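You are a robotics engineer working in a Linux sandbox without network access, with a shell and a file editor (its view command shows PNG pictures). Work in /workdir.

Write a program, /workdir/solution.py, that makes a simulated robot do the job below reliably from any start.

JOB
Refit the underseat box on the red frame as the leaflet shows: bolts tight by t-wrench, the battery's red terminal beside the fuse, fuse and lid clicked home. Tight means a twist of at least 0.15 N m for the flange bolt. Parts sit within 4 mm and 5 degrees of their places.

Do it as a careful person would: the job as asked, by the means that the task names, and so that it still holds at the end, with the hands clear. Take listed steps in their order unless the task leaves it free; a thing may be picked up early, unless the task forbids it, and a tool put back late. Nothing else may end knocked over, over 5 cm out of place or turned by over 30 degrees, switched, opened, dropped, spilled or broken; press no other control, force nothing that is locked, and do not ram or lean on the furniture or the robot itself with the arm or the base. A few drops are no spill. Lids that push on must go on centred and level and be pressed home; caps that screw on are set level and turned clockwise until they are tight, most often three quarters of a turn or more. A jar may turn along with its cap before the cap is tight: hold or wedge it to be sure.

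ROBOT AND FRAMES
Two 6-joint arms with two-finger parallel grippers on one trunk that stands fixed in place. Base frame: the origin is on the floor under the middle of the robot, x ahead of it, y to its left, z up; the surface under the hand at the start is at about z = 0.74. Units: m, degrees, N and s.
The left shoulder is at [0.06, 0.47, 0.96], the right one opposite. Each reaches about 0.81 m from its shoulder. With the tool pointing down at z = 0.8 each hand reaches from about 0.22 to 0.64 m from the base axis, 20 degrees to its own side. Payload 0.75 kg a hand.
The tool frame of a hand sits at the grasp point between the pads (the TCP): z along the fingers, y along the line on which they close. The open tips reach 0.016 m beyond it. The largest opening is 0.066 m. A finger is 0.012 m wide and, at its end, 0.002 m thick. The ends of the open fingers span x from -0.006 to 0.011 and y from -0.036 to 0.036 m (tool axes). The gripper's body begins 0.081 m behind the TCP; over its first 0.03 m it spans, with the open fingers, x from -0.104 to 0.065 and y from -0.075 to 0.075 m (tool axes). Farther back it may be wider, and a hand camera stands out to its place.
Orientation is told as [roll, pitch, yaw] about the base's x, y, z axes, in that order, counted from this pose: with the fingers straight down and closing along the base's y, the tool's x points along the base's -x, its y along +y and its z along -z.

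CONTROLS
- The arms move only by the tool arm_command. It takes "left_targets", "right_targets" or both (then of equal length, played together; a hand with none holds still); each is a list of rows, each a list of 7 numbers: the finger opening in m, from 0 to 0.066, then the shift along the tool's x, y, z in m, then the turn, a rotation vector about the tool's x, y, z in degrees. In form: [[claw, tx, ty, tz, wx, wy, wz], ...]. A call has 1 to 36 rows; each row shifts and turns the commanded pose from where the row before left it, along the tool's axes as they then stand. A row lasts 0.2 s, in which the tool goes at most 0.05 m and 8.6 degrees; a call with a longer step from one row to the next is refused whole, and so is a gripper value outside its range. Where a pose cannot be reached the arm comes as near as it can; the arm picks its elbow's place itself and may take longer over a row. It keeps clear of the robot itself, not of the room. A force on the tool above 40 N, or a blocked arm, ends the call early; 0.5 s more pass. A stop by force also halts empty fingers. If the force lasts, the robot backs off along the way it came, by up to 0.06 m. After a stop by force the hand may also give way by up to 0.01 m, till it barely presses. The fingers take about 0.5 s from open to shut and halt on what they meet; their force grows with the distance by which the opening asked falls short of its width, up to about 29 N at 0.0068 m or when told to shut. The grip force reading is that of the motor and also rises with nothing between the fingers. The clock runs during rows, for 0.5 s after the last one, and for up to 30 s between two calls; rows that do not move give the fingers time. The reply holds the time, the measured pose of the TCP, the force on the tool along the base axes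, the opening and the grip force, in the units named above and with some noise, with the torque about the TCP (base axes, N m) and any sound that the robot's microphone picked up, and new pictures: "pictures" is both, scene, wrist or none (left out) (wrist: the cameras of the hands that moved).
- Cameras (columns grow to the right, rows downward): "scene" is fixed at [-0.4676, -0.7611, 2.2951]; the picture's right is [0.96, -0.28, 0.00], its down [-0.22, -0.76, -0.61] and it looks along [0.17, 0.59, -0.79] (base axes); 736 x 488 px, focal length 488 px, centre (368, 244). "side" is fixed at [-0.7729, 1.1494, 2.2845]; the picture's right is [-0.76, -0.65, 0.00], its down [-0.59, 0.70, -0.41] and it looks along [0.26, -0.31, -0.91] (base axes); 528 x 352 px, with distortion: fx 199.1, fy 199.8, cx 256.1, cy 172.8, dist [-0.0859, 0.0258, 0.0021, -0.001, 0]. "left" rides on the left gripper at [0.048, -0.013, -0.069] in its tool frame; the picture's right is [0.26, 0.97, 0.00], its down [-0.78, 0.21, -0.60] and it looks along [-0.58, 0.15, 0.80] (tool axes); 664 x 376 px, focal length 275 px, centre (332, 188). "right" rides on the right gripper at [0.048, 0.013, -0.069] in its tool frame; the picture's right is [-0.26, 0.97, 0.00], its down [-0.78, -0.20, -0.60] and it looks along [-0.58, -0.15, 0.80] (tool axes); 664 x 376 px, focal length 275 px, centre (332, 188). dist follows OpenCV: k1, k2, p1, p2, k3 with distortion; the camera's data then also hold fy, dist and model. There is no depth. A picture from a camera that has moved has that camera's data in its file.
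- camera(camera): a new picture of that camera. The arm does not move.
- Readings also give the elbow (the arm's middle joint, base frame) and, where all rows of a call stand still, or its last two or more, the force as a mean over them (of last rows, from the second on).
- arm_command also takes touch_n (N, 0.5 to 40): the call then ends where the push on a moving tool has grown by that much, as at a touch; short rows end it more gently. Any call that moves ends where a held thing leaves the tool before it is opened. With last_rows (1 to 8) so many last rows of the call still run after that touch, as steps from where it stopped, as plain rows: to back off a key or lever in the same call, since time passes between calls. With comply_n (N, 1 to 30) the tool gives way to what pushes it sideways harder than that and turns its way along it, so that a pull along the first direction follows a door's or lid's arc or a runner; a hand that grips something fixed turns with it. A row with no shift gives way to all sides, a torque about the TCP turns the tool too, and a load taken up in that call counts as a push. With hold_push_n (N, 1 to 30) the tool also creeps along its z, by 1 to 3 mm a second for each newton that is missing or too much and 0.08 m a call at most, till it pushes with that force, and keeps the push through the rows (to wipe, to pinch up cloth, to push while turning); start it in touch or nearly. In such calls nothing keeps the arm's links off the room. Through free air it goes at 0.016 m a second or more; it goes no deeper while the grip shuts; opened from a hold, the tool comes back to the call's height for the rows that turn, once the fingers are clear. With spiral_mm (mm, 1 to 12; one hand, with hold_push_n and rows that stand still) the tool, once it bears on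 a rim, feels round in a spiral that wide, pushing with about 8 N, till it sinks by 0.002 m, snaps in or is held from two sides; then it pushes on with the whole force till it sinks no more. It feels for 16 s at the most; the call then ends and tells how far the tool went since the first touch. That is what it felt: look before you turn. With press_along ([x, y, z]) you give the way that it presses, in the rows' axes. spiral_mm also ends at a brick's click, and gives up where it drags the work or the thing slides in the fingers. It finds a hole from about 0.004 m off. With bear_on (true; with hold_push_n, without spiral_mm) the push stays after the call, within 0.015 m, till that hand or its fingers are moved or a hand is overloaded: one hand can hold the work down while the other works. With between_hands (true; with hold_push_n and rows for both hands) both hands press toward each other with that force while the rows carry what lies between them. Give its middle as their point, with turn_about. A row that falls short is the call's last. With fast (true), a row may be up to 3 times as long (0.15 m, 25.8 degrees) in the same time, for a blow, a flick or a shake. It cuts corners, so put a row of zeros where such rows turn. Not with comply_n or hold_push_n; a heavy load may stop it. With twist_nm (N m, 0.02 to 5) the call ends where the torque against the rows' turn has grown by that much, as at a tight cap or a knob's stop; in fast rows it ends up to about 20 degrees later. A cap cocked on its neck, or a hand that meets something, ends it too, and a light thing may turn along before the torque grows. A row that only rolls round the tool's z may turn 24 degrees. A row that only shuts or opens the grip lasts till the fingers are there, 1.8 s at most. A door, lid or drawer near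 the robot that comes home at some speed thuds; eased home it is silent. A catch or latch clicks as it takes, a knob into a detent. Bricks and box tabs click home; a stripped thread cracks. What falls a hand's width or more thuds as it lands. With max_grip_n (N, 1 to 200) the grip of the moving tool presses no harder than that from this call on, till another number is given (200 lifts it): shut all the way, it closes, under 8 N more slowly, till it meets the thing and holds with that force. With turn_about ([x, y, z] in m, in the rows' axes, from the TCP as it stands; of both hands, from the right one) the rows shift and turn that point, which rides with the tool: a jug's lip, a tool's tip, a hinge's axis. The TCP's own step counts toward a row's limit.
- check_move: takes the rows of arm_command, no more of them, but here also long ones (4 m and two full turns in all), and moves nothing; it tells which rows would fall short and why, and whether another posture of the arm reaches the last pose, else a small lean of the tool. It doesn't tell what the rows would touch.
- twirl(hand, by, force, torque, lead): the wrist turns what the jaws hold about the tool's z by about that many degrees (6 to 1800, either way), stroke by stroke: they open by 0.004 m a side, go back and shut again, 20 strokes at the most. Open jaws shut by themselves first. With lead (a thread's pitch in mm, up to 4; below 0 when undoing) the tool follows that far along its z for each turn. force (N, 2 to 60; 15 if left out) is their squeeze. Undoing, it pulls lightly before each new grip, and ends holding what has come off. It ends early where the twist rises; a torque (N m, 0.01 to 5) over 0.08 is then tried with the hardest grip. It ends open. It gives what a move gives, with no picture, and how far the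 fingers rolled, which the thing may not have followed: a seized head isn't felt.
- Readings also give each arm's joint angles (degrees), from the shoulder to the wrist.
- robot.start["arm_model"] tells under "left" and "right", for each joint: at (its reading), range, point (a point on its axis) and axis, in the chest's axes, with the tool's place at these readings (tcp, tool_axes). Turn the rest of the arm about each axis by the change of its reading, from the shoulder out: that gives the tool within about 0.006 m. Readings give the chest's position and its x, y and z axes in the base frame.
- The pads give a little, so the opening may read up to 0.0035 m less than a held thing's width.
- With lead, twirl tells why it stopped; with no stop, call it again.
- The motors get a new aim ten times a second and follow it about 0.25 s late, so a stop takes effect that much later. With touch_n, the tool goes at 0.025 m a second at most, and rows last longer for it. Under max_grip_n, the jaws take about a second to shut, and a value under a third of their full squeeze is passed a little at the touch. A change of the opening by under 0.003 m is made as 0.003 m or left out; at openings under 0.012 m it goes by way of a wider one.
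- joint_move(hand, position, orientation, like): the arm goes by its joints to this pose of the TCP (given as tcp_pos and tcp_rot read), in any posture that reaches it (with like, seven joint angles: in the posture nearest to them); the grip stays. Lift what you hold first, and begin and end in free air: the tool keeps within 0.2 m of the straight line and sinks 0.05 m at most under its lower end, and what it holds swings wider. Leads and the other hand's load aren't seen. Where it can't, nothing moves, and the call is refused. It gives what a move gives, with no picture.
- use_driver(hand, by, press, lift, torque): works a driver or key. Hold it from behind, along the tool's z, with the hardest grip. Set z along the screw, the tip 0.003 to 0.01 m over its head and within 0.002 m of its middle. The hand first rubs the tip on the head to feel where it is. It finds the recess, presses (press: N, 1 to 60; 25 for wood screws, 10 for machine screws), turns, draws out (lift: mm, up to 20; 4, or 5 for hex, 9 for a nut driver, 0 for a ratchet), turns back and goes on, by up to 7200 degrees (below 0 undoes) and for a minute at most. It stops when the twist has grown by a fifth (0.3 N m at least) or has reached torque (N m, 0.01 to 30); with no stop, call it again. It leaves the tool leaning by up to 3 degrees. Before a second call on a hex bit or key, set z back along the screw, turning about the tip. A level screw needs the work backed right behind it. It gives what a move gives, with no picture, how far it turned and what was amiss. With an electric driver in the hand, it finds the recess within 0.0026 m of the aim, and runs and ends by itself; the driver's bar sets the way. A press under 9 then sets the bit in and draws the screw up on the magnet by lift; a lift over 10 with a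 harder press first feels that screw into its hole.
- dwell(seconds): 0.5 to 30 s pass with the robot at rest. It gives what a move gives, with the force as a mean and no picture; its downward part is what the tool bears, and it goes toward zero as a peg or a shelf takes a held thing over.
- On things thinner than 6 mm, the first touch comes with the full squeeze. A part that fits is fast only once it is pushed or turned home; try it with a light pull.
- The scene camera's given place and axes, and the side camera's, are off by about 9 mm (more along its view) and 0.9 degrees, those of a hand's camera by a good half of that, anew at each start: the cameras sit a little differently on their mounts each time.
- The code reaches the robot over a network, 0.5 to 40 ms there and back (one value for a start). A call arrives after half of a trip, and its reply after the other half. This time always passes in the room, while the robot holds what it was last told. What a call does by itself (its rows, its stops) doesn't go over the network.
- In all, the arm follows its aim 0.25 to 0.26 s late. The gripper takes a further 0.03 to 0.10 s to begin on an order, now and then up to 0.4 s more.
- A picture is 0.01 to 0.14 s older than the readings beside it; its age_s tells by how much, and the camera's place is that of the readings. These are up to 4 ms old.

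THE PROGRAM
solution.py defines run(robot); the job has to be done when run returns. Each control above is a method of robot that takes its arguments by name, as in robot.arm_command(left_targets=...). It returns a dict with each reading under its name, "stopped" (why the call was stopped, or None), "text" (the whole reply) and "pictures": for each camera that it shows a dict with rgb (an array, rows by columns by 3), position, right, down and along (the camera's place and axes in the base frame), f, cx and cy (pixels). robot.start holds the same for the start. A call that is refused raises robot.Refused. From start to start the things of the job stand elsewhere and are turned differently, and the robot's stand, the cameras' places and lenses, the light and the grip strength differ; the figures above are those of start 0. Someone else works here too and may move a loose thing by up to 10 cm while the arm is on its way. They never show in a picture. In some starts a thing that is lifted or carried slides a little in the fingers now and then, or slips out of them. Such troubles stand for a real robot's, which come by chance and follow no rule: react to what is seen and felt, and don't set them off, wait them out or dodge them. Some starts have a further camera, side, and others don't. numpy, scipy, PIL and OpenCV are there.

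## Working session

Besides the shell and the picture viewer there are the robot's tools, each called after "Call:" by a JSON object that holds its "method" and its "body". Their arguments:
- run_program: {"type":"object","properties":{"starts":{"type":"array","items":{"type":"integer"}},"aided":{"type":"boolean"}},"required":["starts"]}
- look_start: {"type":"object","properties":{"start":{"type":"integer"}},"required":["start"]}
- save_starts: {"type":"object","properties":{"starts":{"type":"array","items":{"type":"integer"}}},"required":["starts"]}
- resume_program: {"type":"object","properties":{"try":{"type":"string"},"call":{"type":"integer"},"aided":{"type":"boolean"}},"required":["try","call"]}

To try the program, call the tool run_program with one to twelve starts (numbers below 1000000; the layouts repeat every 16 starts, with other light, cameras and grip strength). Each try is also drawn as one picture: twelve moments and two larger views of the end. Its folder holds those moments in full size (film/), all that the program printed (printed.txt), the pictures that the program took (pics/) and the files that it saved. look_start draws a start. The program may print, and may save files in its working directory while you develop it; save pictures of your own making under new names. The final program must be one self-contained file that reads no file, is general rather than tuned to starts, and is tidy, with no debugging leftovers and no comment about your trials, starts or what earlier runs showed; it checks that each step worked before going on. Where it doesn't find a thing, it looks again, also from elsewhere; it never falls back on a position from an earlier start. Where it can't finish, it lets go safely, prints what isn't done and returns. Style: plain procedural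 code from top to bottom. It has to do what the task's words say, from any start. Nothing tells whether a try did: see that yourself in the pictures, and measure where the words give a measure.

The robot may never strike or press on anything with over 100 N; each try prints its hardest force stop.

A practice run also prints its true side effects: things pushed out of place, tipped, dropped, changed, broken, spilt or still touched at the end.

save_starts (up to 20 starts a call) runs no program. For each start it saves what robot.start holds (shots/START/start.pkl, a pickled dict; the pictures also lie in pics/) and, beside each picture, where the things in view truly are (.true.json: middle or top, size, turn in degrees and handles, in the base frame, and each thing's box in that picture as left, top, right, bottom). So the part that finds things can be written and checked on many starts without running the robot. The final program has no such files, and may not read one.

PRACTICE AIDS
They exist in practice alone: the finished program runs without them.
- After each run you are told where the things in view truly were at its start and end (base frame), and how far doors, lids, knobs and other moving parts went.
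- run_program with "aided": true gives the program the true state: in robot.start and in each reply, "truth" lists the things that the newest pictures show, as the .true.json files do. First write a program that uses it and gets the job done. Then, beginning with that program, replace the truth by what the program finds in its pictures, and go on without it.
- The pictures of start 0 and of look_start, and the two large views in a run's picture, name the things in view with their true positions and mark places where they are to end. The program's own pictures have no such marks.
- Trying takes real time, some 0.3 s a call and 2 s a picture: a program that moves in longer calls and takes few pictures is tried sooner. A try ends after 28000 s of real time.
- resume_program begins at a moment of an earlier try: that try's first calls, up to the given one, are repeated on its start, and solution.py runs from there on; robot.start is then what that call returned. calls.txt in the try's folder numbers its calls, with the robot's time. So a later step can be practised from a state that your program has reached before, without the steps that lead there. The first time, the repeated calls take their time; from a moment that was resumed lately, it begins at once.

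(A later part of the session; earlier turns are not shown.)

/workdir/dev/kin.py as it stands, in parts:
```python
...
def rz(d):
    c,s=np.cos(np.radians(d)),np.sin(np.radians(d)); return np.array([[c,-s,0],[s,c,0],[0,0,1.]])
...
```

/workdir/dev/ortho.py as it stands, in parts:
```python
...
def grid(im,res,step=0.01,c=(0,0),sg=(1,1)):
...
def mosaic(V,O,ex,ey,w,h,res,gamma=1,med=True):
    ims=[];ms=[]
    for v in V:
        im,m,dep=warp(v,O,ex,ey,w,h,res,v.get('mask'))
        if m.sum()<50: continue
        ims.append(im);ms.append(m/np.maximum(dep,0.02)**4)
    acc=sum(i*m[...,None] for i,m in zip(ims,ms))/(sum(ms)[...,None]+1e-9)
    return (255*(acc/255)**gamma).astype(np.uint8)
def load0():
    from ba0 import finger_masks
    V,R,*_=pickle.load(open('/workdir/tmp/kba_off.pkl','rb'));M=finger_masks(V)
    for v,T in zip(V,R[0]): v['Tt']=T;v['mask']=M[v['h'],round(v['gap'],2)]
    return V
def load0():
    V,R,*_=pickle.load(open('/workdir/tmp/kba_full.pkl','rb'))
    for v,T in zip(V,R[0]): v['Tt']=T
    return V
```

View /workdir/tmp/a.png

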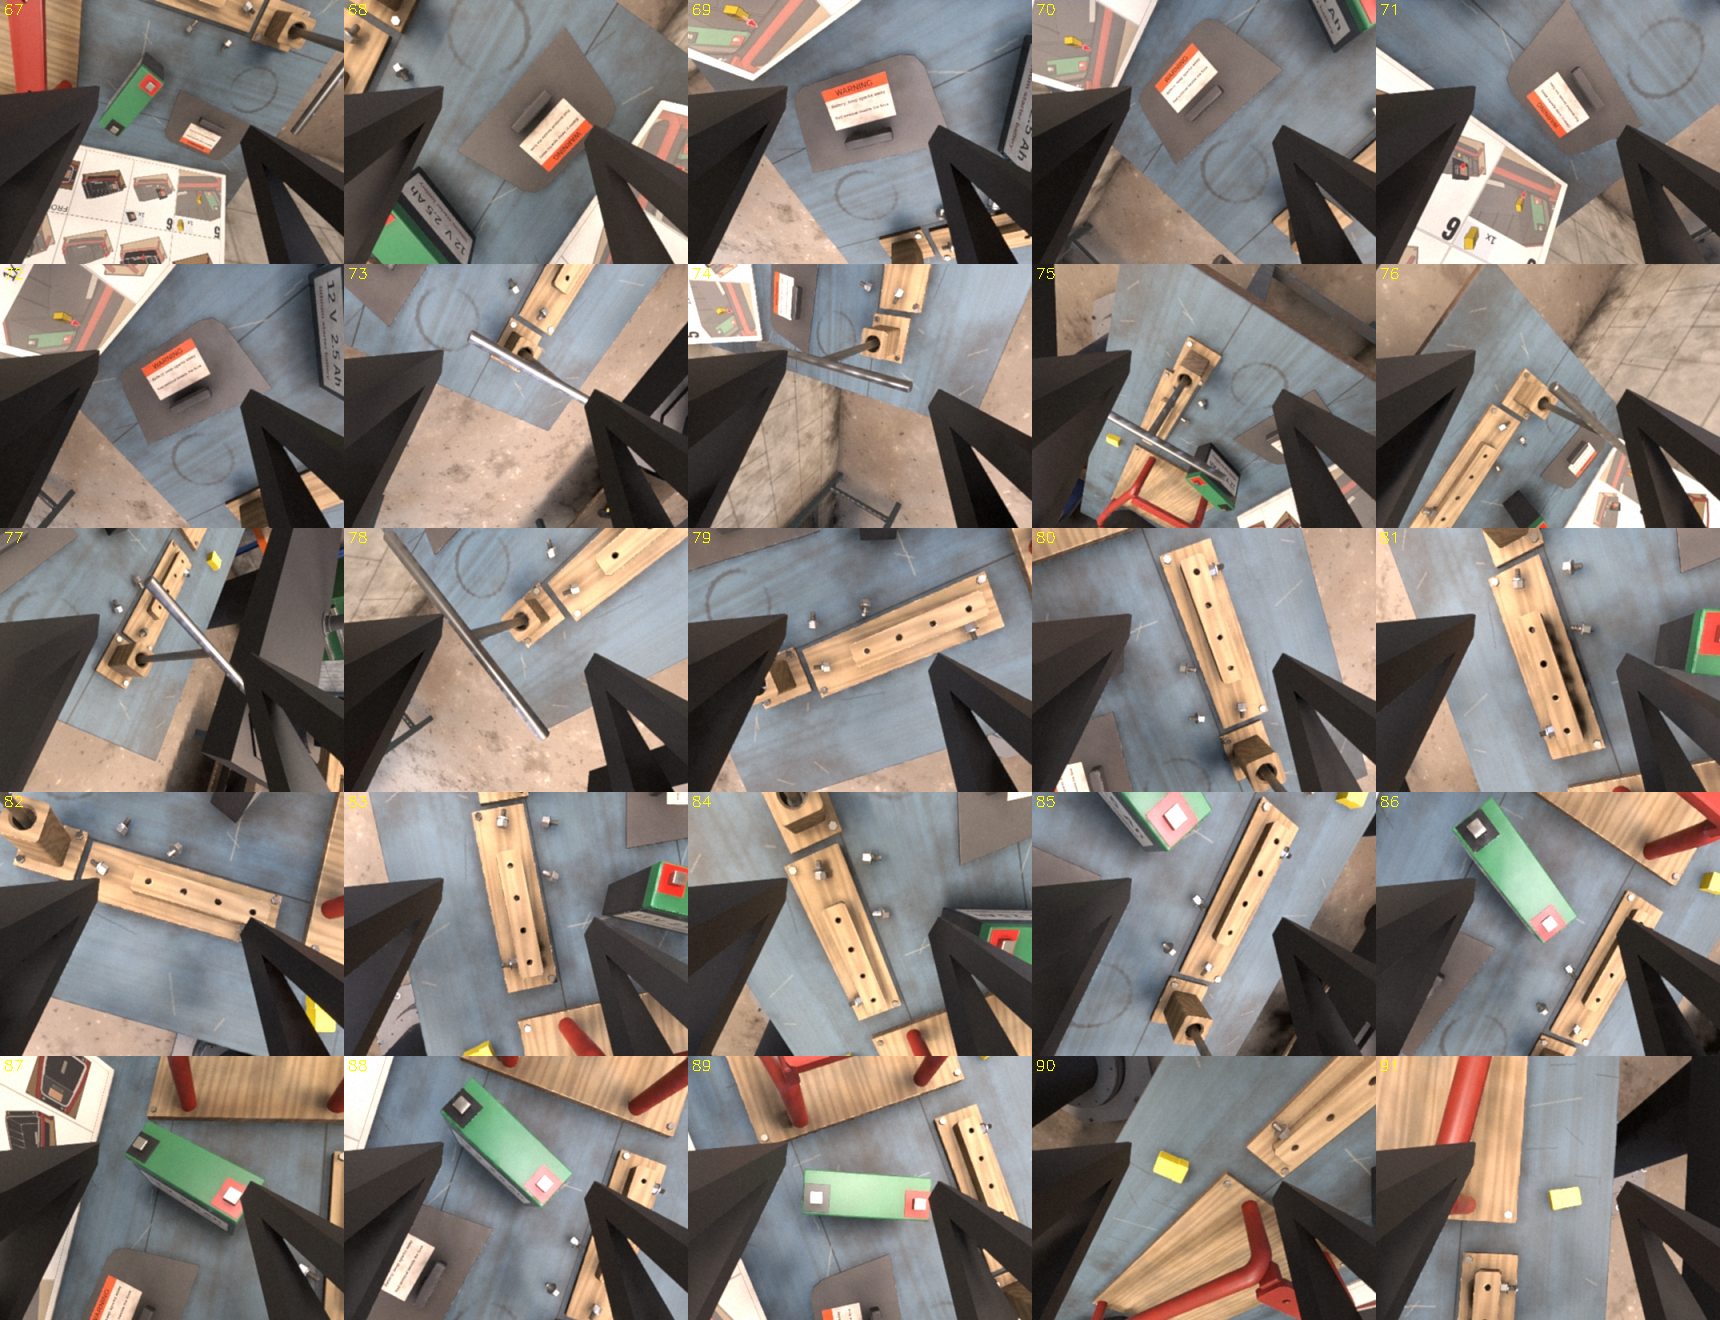

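```bash
cd /workdir/dev; export OMP_NUM_THREADS=1; python3 - <<'E'
from edgefit import *
V=load0();VL=[v for v in V if v['h']=='left'];VR=[v for v in V if v['h']=='right']
ims=[]
def add(VV,O,yaw,w,h,res,g=0.8):
    R=rz(yaw);ims.append(grid(mosaic(VV,np.array(O),R[:,0],-R[:,1],w,h,res,g),res,0.01,(0,0),(1,-1)))
add(VL,[0.597,0.503,0.743],169,0.14,0.2,0.00035)
add(VL,[0.597,0.503,0.758],169,0.14,0.2,0.00035)
add(VL,[0.545,0.349,0.827],-114,0.14,0.2,0.00035)
add(VL,[0.495,0.225,0.857],0,0.2,0.07,0.00035)
add(VR,[0.495,-0.139,0.857],0,0.2,0.07,0.00035)
add(VL,[0.39,0.38,0.768],90,0.2,0.06,0.00035)
ims=ims[:3]+[np.vstack(ims[3:])]
import cv2
H=max(i.shape[0] for i in ims)
cv2.imwrite('../tmp/a.png',np.hstack([np.pad(i,((0,H-i.shape[0]),(0,0),(0,0))) for i in ims])[:,:,::-1])
E
```

```text
(no output)
```

View /workdir/tmp/a.png

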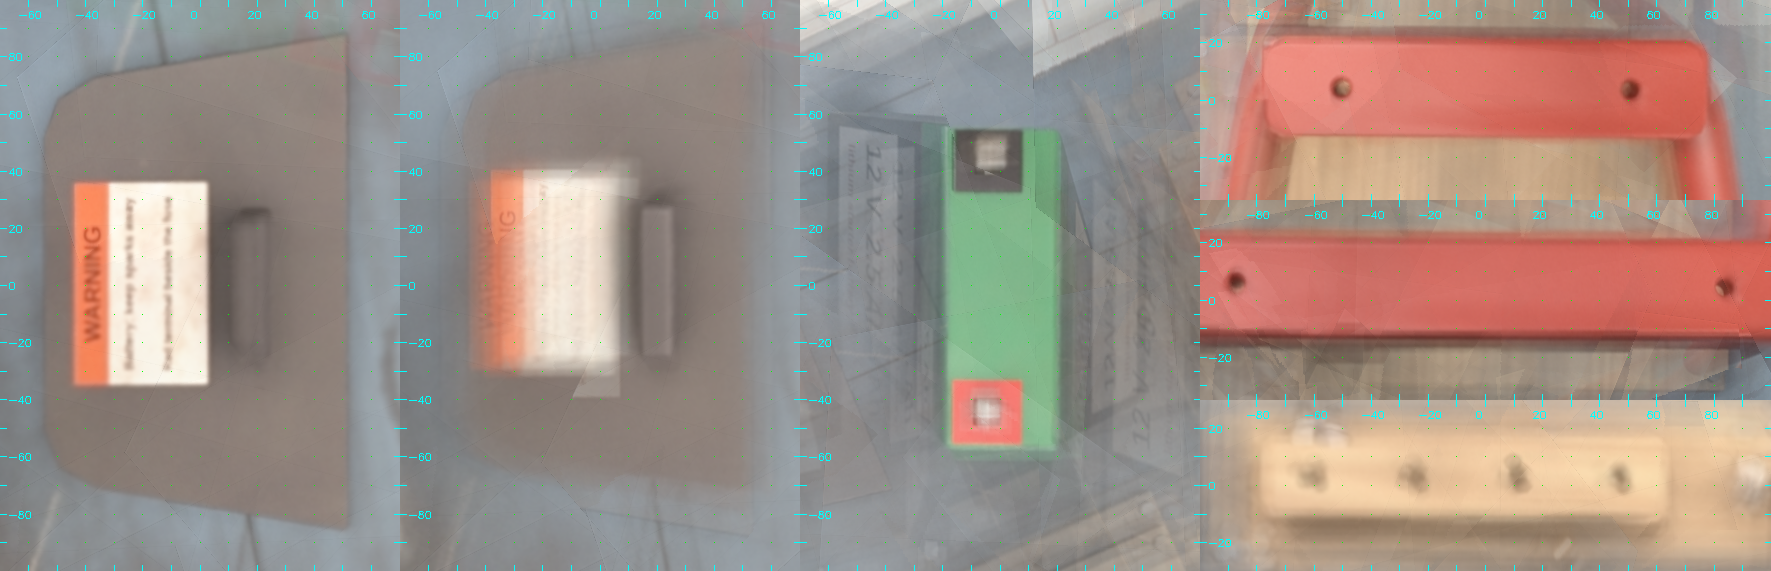

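```bash
cd /workdir; ls dev runs shots/0 shots/0/pics; wc -l dev/*.py
```

```text
dev:
ba0.py
ba1.py
base0.py
e1.py
e2.py
e3.py
edgefit.py
fit0.py
k2.py
k3.py
kba.py
kin.py
ld.py
mont.py
mot0.py
ortho.py

runs:
002_start1
003_start0
004_start0
005_start0
006_start0

shots/0:
pics
start.pkl

shots/0/pics:
000_left.json
000_left.png
000_left.true.json
000_right.json
000_right.png
000_right.true.json
000_scene.json
000_scene.png
000_scene.true.json
000_side.json
000_side.png
000_side.true.json
  139 dev/ba0.py
   77 dev/ba1.py
   31 dev/base0.py
   26 dev/e1.py
   30 dev/e2.py
   23 dev/e3.py
   52 dev/edgefit.py
   35 dev/fit0.py
   14 dev/k2.py
   14 dev/k3.py
   87 dev/kba.py
   45 dev/kin.py
   24 dev/ld.py
   15 dev/mont.py
   54 dev/mot0.py
   46 dev/ortho.py
  712 total
```

```bash
cd /workdir; cat dev/kin.py dev/mot0.py
```

```text
import numpy as np
from scipy.spatial.transform import Rotation as Rot
DOWN=np.diag([-1.,1,-1])
X,Y,Z=np.eye(3)
def rmat(rpy): return Rot.from_euler('xyz',rpy,degrees=True).as_matrix()@DOWN
def rpy_of(R): return Rot.from_matrix(R@DOWN).as_euler('xyz',degrees=True)
def rot(axis,deg): return Rot.from_rotvec(np.asarray(axis,float)*np.radians(deg)).as_matrix()
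def rvec(R): return np.degrees(Rot.from_matrix(R).as_rotvec())
def unit(v): v=np.asarray(v,float); return v/np.linalg.norm(v)
def pose(R,p):
    T=np.eye(4);T[:3,:3]=R;T[:3,3]=p;return T
def inv(T): return pose(T[:3,:3].T,-T[:3,:3].T@T[:3,3])
def rz(d):
    c,s=np.cos(np.radians(d)),np.sin(np.radians(d)); return np.array([[c,-s,0],[s,c,0],[0,0,1.]])
def ry(d):
    c,s=np.cos(np.radians(d)),np.sin(np.radians(d)); return np.array([[c,0,s],[0,1.,0],[-s,0,c]])
SH={'left':np.array([0.06,0.47,0.96]),'right':np.array([0.06,-0.47,0.96])}
SG={'left':np.array([-1,1,1,-1,1,-1.]),'right':np.ones(6)}
UP=np.array([0.0595,0,0.3]); FORE=0.3; HAND=0.1998
LO=np.array([-175,-104,2,-175,-105,-175.]);HI=np.array([175,70,178,175,126,175.])
def q_of(reading,h): return np.array(reading[h+'_joint angles'])[[0,1,3,4,5,6]]*SG[h]
def fk(h,q):
    R=rz(q[0])@ry(q[1]); p=SH[h]+R@UP
    R=R@ry(q[2]); p=p+R[:,2]*FORE
    R=R@rz(q[3])@ry(q[4])@rz(q[5])
    return pose(R,p+R[:,2]*HAND)
def wrap(a): return (np.asarray(a)+180)%360-180
def ik_all(h,T,margin=2.):
    w=T[:3,3]-T[:3,2]*HAND-SH[h]
    a=np.linalg.norm(UP); d=np.linalg.norm(w); off=np.degrees(np.arctan2(UP[0],UP[2]))
    c=(d*d-a*a-FORE**2)/(2*a*FORE)
    if abs(c)>0.998: return []
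    e=np.arccos(c)
    q0=np.degrees(np.arctan2(w[1],w[0]))
    q1=np.degrees(np.arctan2(np.hypot(w[0],w[1]),w[2])-np.arctan2(FORE*np.sin(e),a+FORE*np.cos(e)))-off
    q2=np.degrees(e)+off
    M=(rz(q0)@ry(q1+q2)).T@T[:3,:3]
    b=np.degrees(np.arccos(np.clip(M[2,2],-1,1)))
    q3=np.degrees(np.arctan2(M[1,2],M[0,2]));q5=np.degrees(np.arctan2(M[2,1],-M[2,0]))
    out=[np.array([q0,q1,q2,q3,b,q5]),np.array([q0,q1,q2,wrap(q3+180),-b,wrap(q5+180)])]
    return [q for q in out if np.all(q>LO+margin) and np.all(q<HI-margin)]
def ik(h,T,near,margin=2.):
    s=ik_all(h,T,margin)
    return min(s,key=lambda q:np.abs(q-near).sum()) if s else None
def cam_pose(c): return pose(Rot.from_matrix(np.c_[c['right'],c['down'],c['along']]).as_matrix(),c['position'])
import pickle,time
class S: pass
LOG=[]
def call(name,**kw):
    r=getattr(S.robot,name)(**kw)
    e={k:v for k,v in r.items() if k!='pictures'}
    e['pictures']={c:{a:b for a,b in p.items()} for c,p in r.get('pictures',{}).items()}
    LOG.append((name,kw,e,{h:S.cmd[h].copy() for h in S.cmd}))
    if 't' in r: S.last=r
    return r
def dump():
    pickle.dump(LOG,open('log.pkl','wb'))
def meas(h): return pose(rmat(S.last[h+'_tcp_rot']),S.last[h+'_tcp_pos'])
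def init(robot):
    S.robot=robot; S.last=robot.start
    S.cmd={h:meas(h) for h in('left','right')}
    S.q={h:q_of(S.last,h) for h in S.cmd}
    S.gap={h:0.066 for h in S.cmd}
    S.mount={'left':pose(np.array([[0.2565,0.9666,0],[-0.7752,0.2057,-0.5972],[-0.5772,0.1532,0.8021]]).T,[0.0477,-0.0127,-0.0697]),
             'right':pose(np.array([[-0.2565,0.9666,0],[-0.7752,-0.2057,-0.5972],[-0.5772,-0.1532,0.8021]]).T,[0.0477,0.0127,-0.0697])}
    for h in S.mount: S.mount[h][:3,:3]=Rot.from_matrix(S.mount[h][:3,:3]).as_matrix()
    LOG.append(('start',{},dict(robot.start),{h:S.cmd[h].copy() for h in S.cmd}))
def play(h,Ts,gap=None,**kw):
    if gap is not None: S.gap[h]=gap
    for i in range(0,len(Ts),36):
        rows=[]
        for T in Ts[i:i+36]:
            D=inv(S.cmd[h])@T; S.cmd[h]=T
            rows.append([float(x) for x in (S.gap[h],*D[:3,3],*rvec(D[:3,:3]))])
        r=call('arm_command',**{h+'_targets':rows},**kw)
        if r['stopped'] or 'short' in r['text'] or 'reach' in r['text']: print('!!',r['text']);break
    return r
def jpath(h,q0,q1,step=0.04,ang=7.5):
    n=1
    while True:
        Ts=[fk(h,q0+(q1-q0)*i/n) for i in range(n+1)]
        m=max(max(np.linalg.norm(a[:3,3]-b[:3,3])/step,np.linalg.norm(rvec(a[:3,:3].T@b[:3,:3]))/ang) for a,b in zip(Ts,Ts[1:]))
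        if m<=1: return Ts[1:]
        n=max(n+1,int(n*m))
def report(h):
    m=meas(h);T=S.cmd[h]
    print(h,'t',S.last['t'],'p',T[:3,3].round(3),'err',((m-T)[:3,3]*1000).round(1),rvec(m[:3,:3]@T[:3,:3].T).round(1),'q',S.q[h].round(0),'dq',(q_of(S.last,h)-S.q[h]).round(1),'F',S.last[h+'_wrist_force'])
def goq(h,q,gap=None,**kw):
    r=play(h,jpath(h,S.q[h],q),gap,**kw);S.q[h]=q;report(h);return r
def go(h,T,gap=None,**kw):
    q=ik(h,T,S.q[h])
    if q is None: print('unreachable',h,T[:3,3]);return None
    return goq(h,q,gap,**kw)
def view_pose(h,target,dist,tilt,az,spin=0,px=(332,120)):
    "camera at dist from target, looking tilt deg off vertical toward azimuth az; target lands at pixel px"
    Rc=rz(az)@ry(-tilt)@np.array([[0,1,0],[1,0,0],[0,0,-1.]]).T@rz(spin)
    d=unit([(px[0]-332)/275.4,(px[1]-188)/275.4,1])
    return pose(Rc,np.array(target)-Rc@d*dist)@inv(S.mount[h])
def snap(h): return call('camera',camera=h)
```

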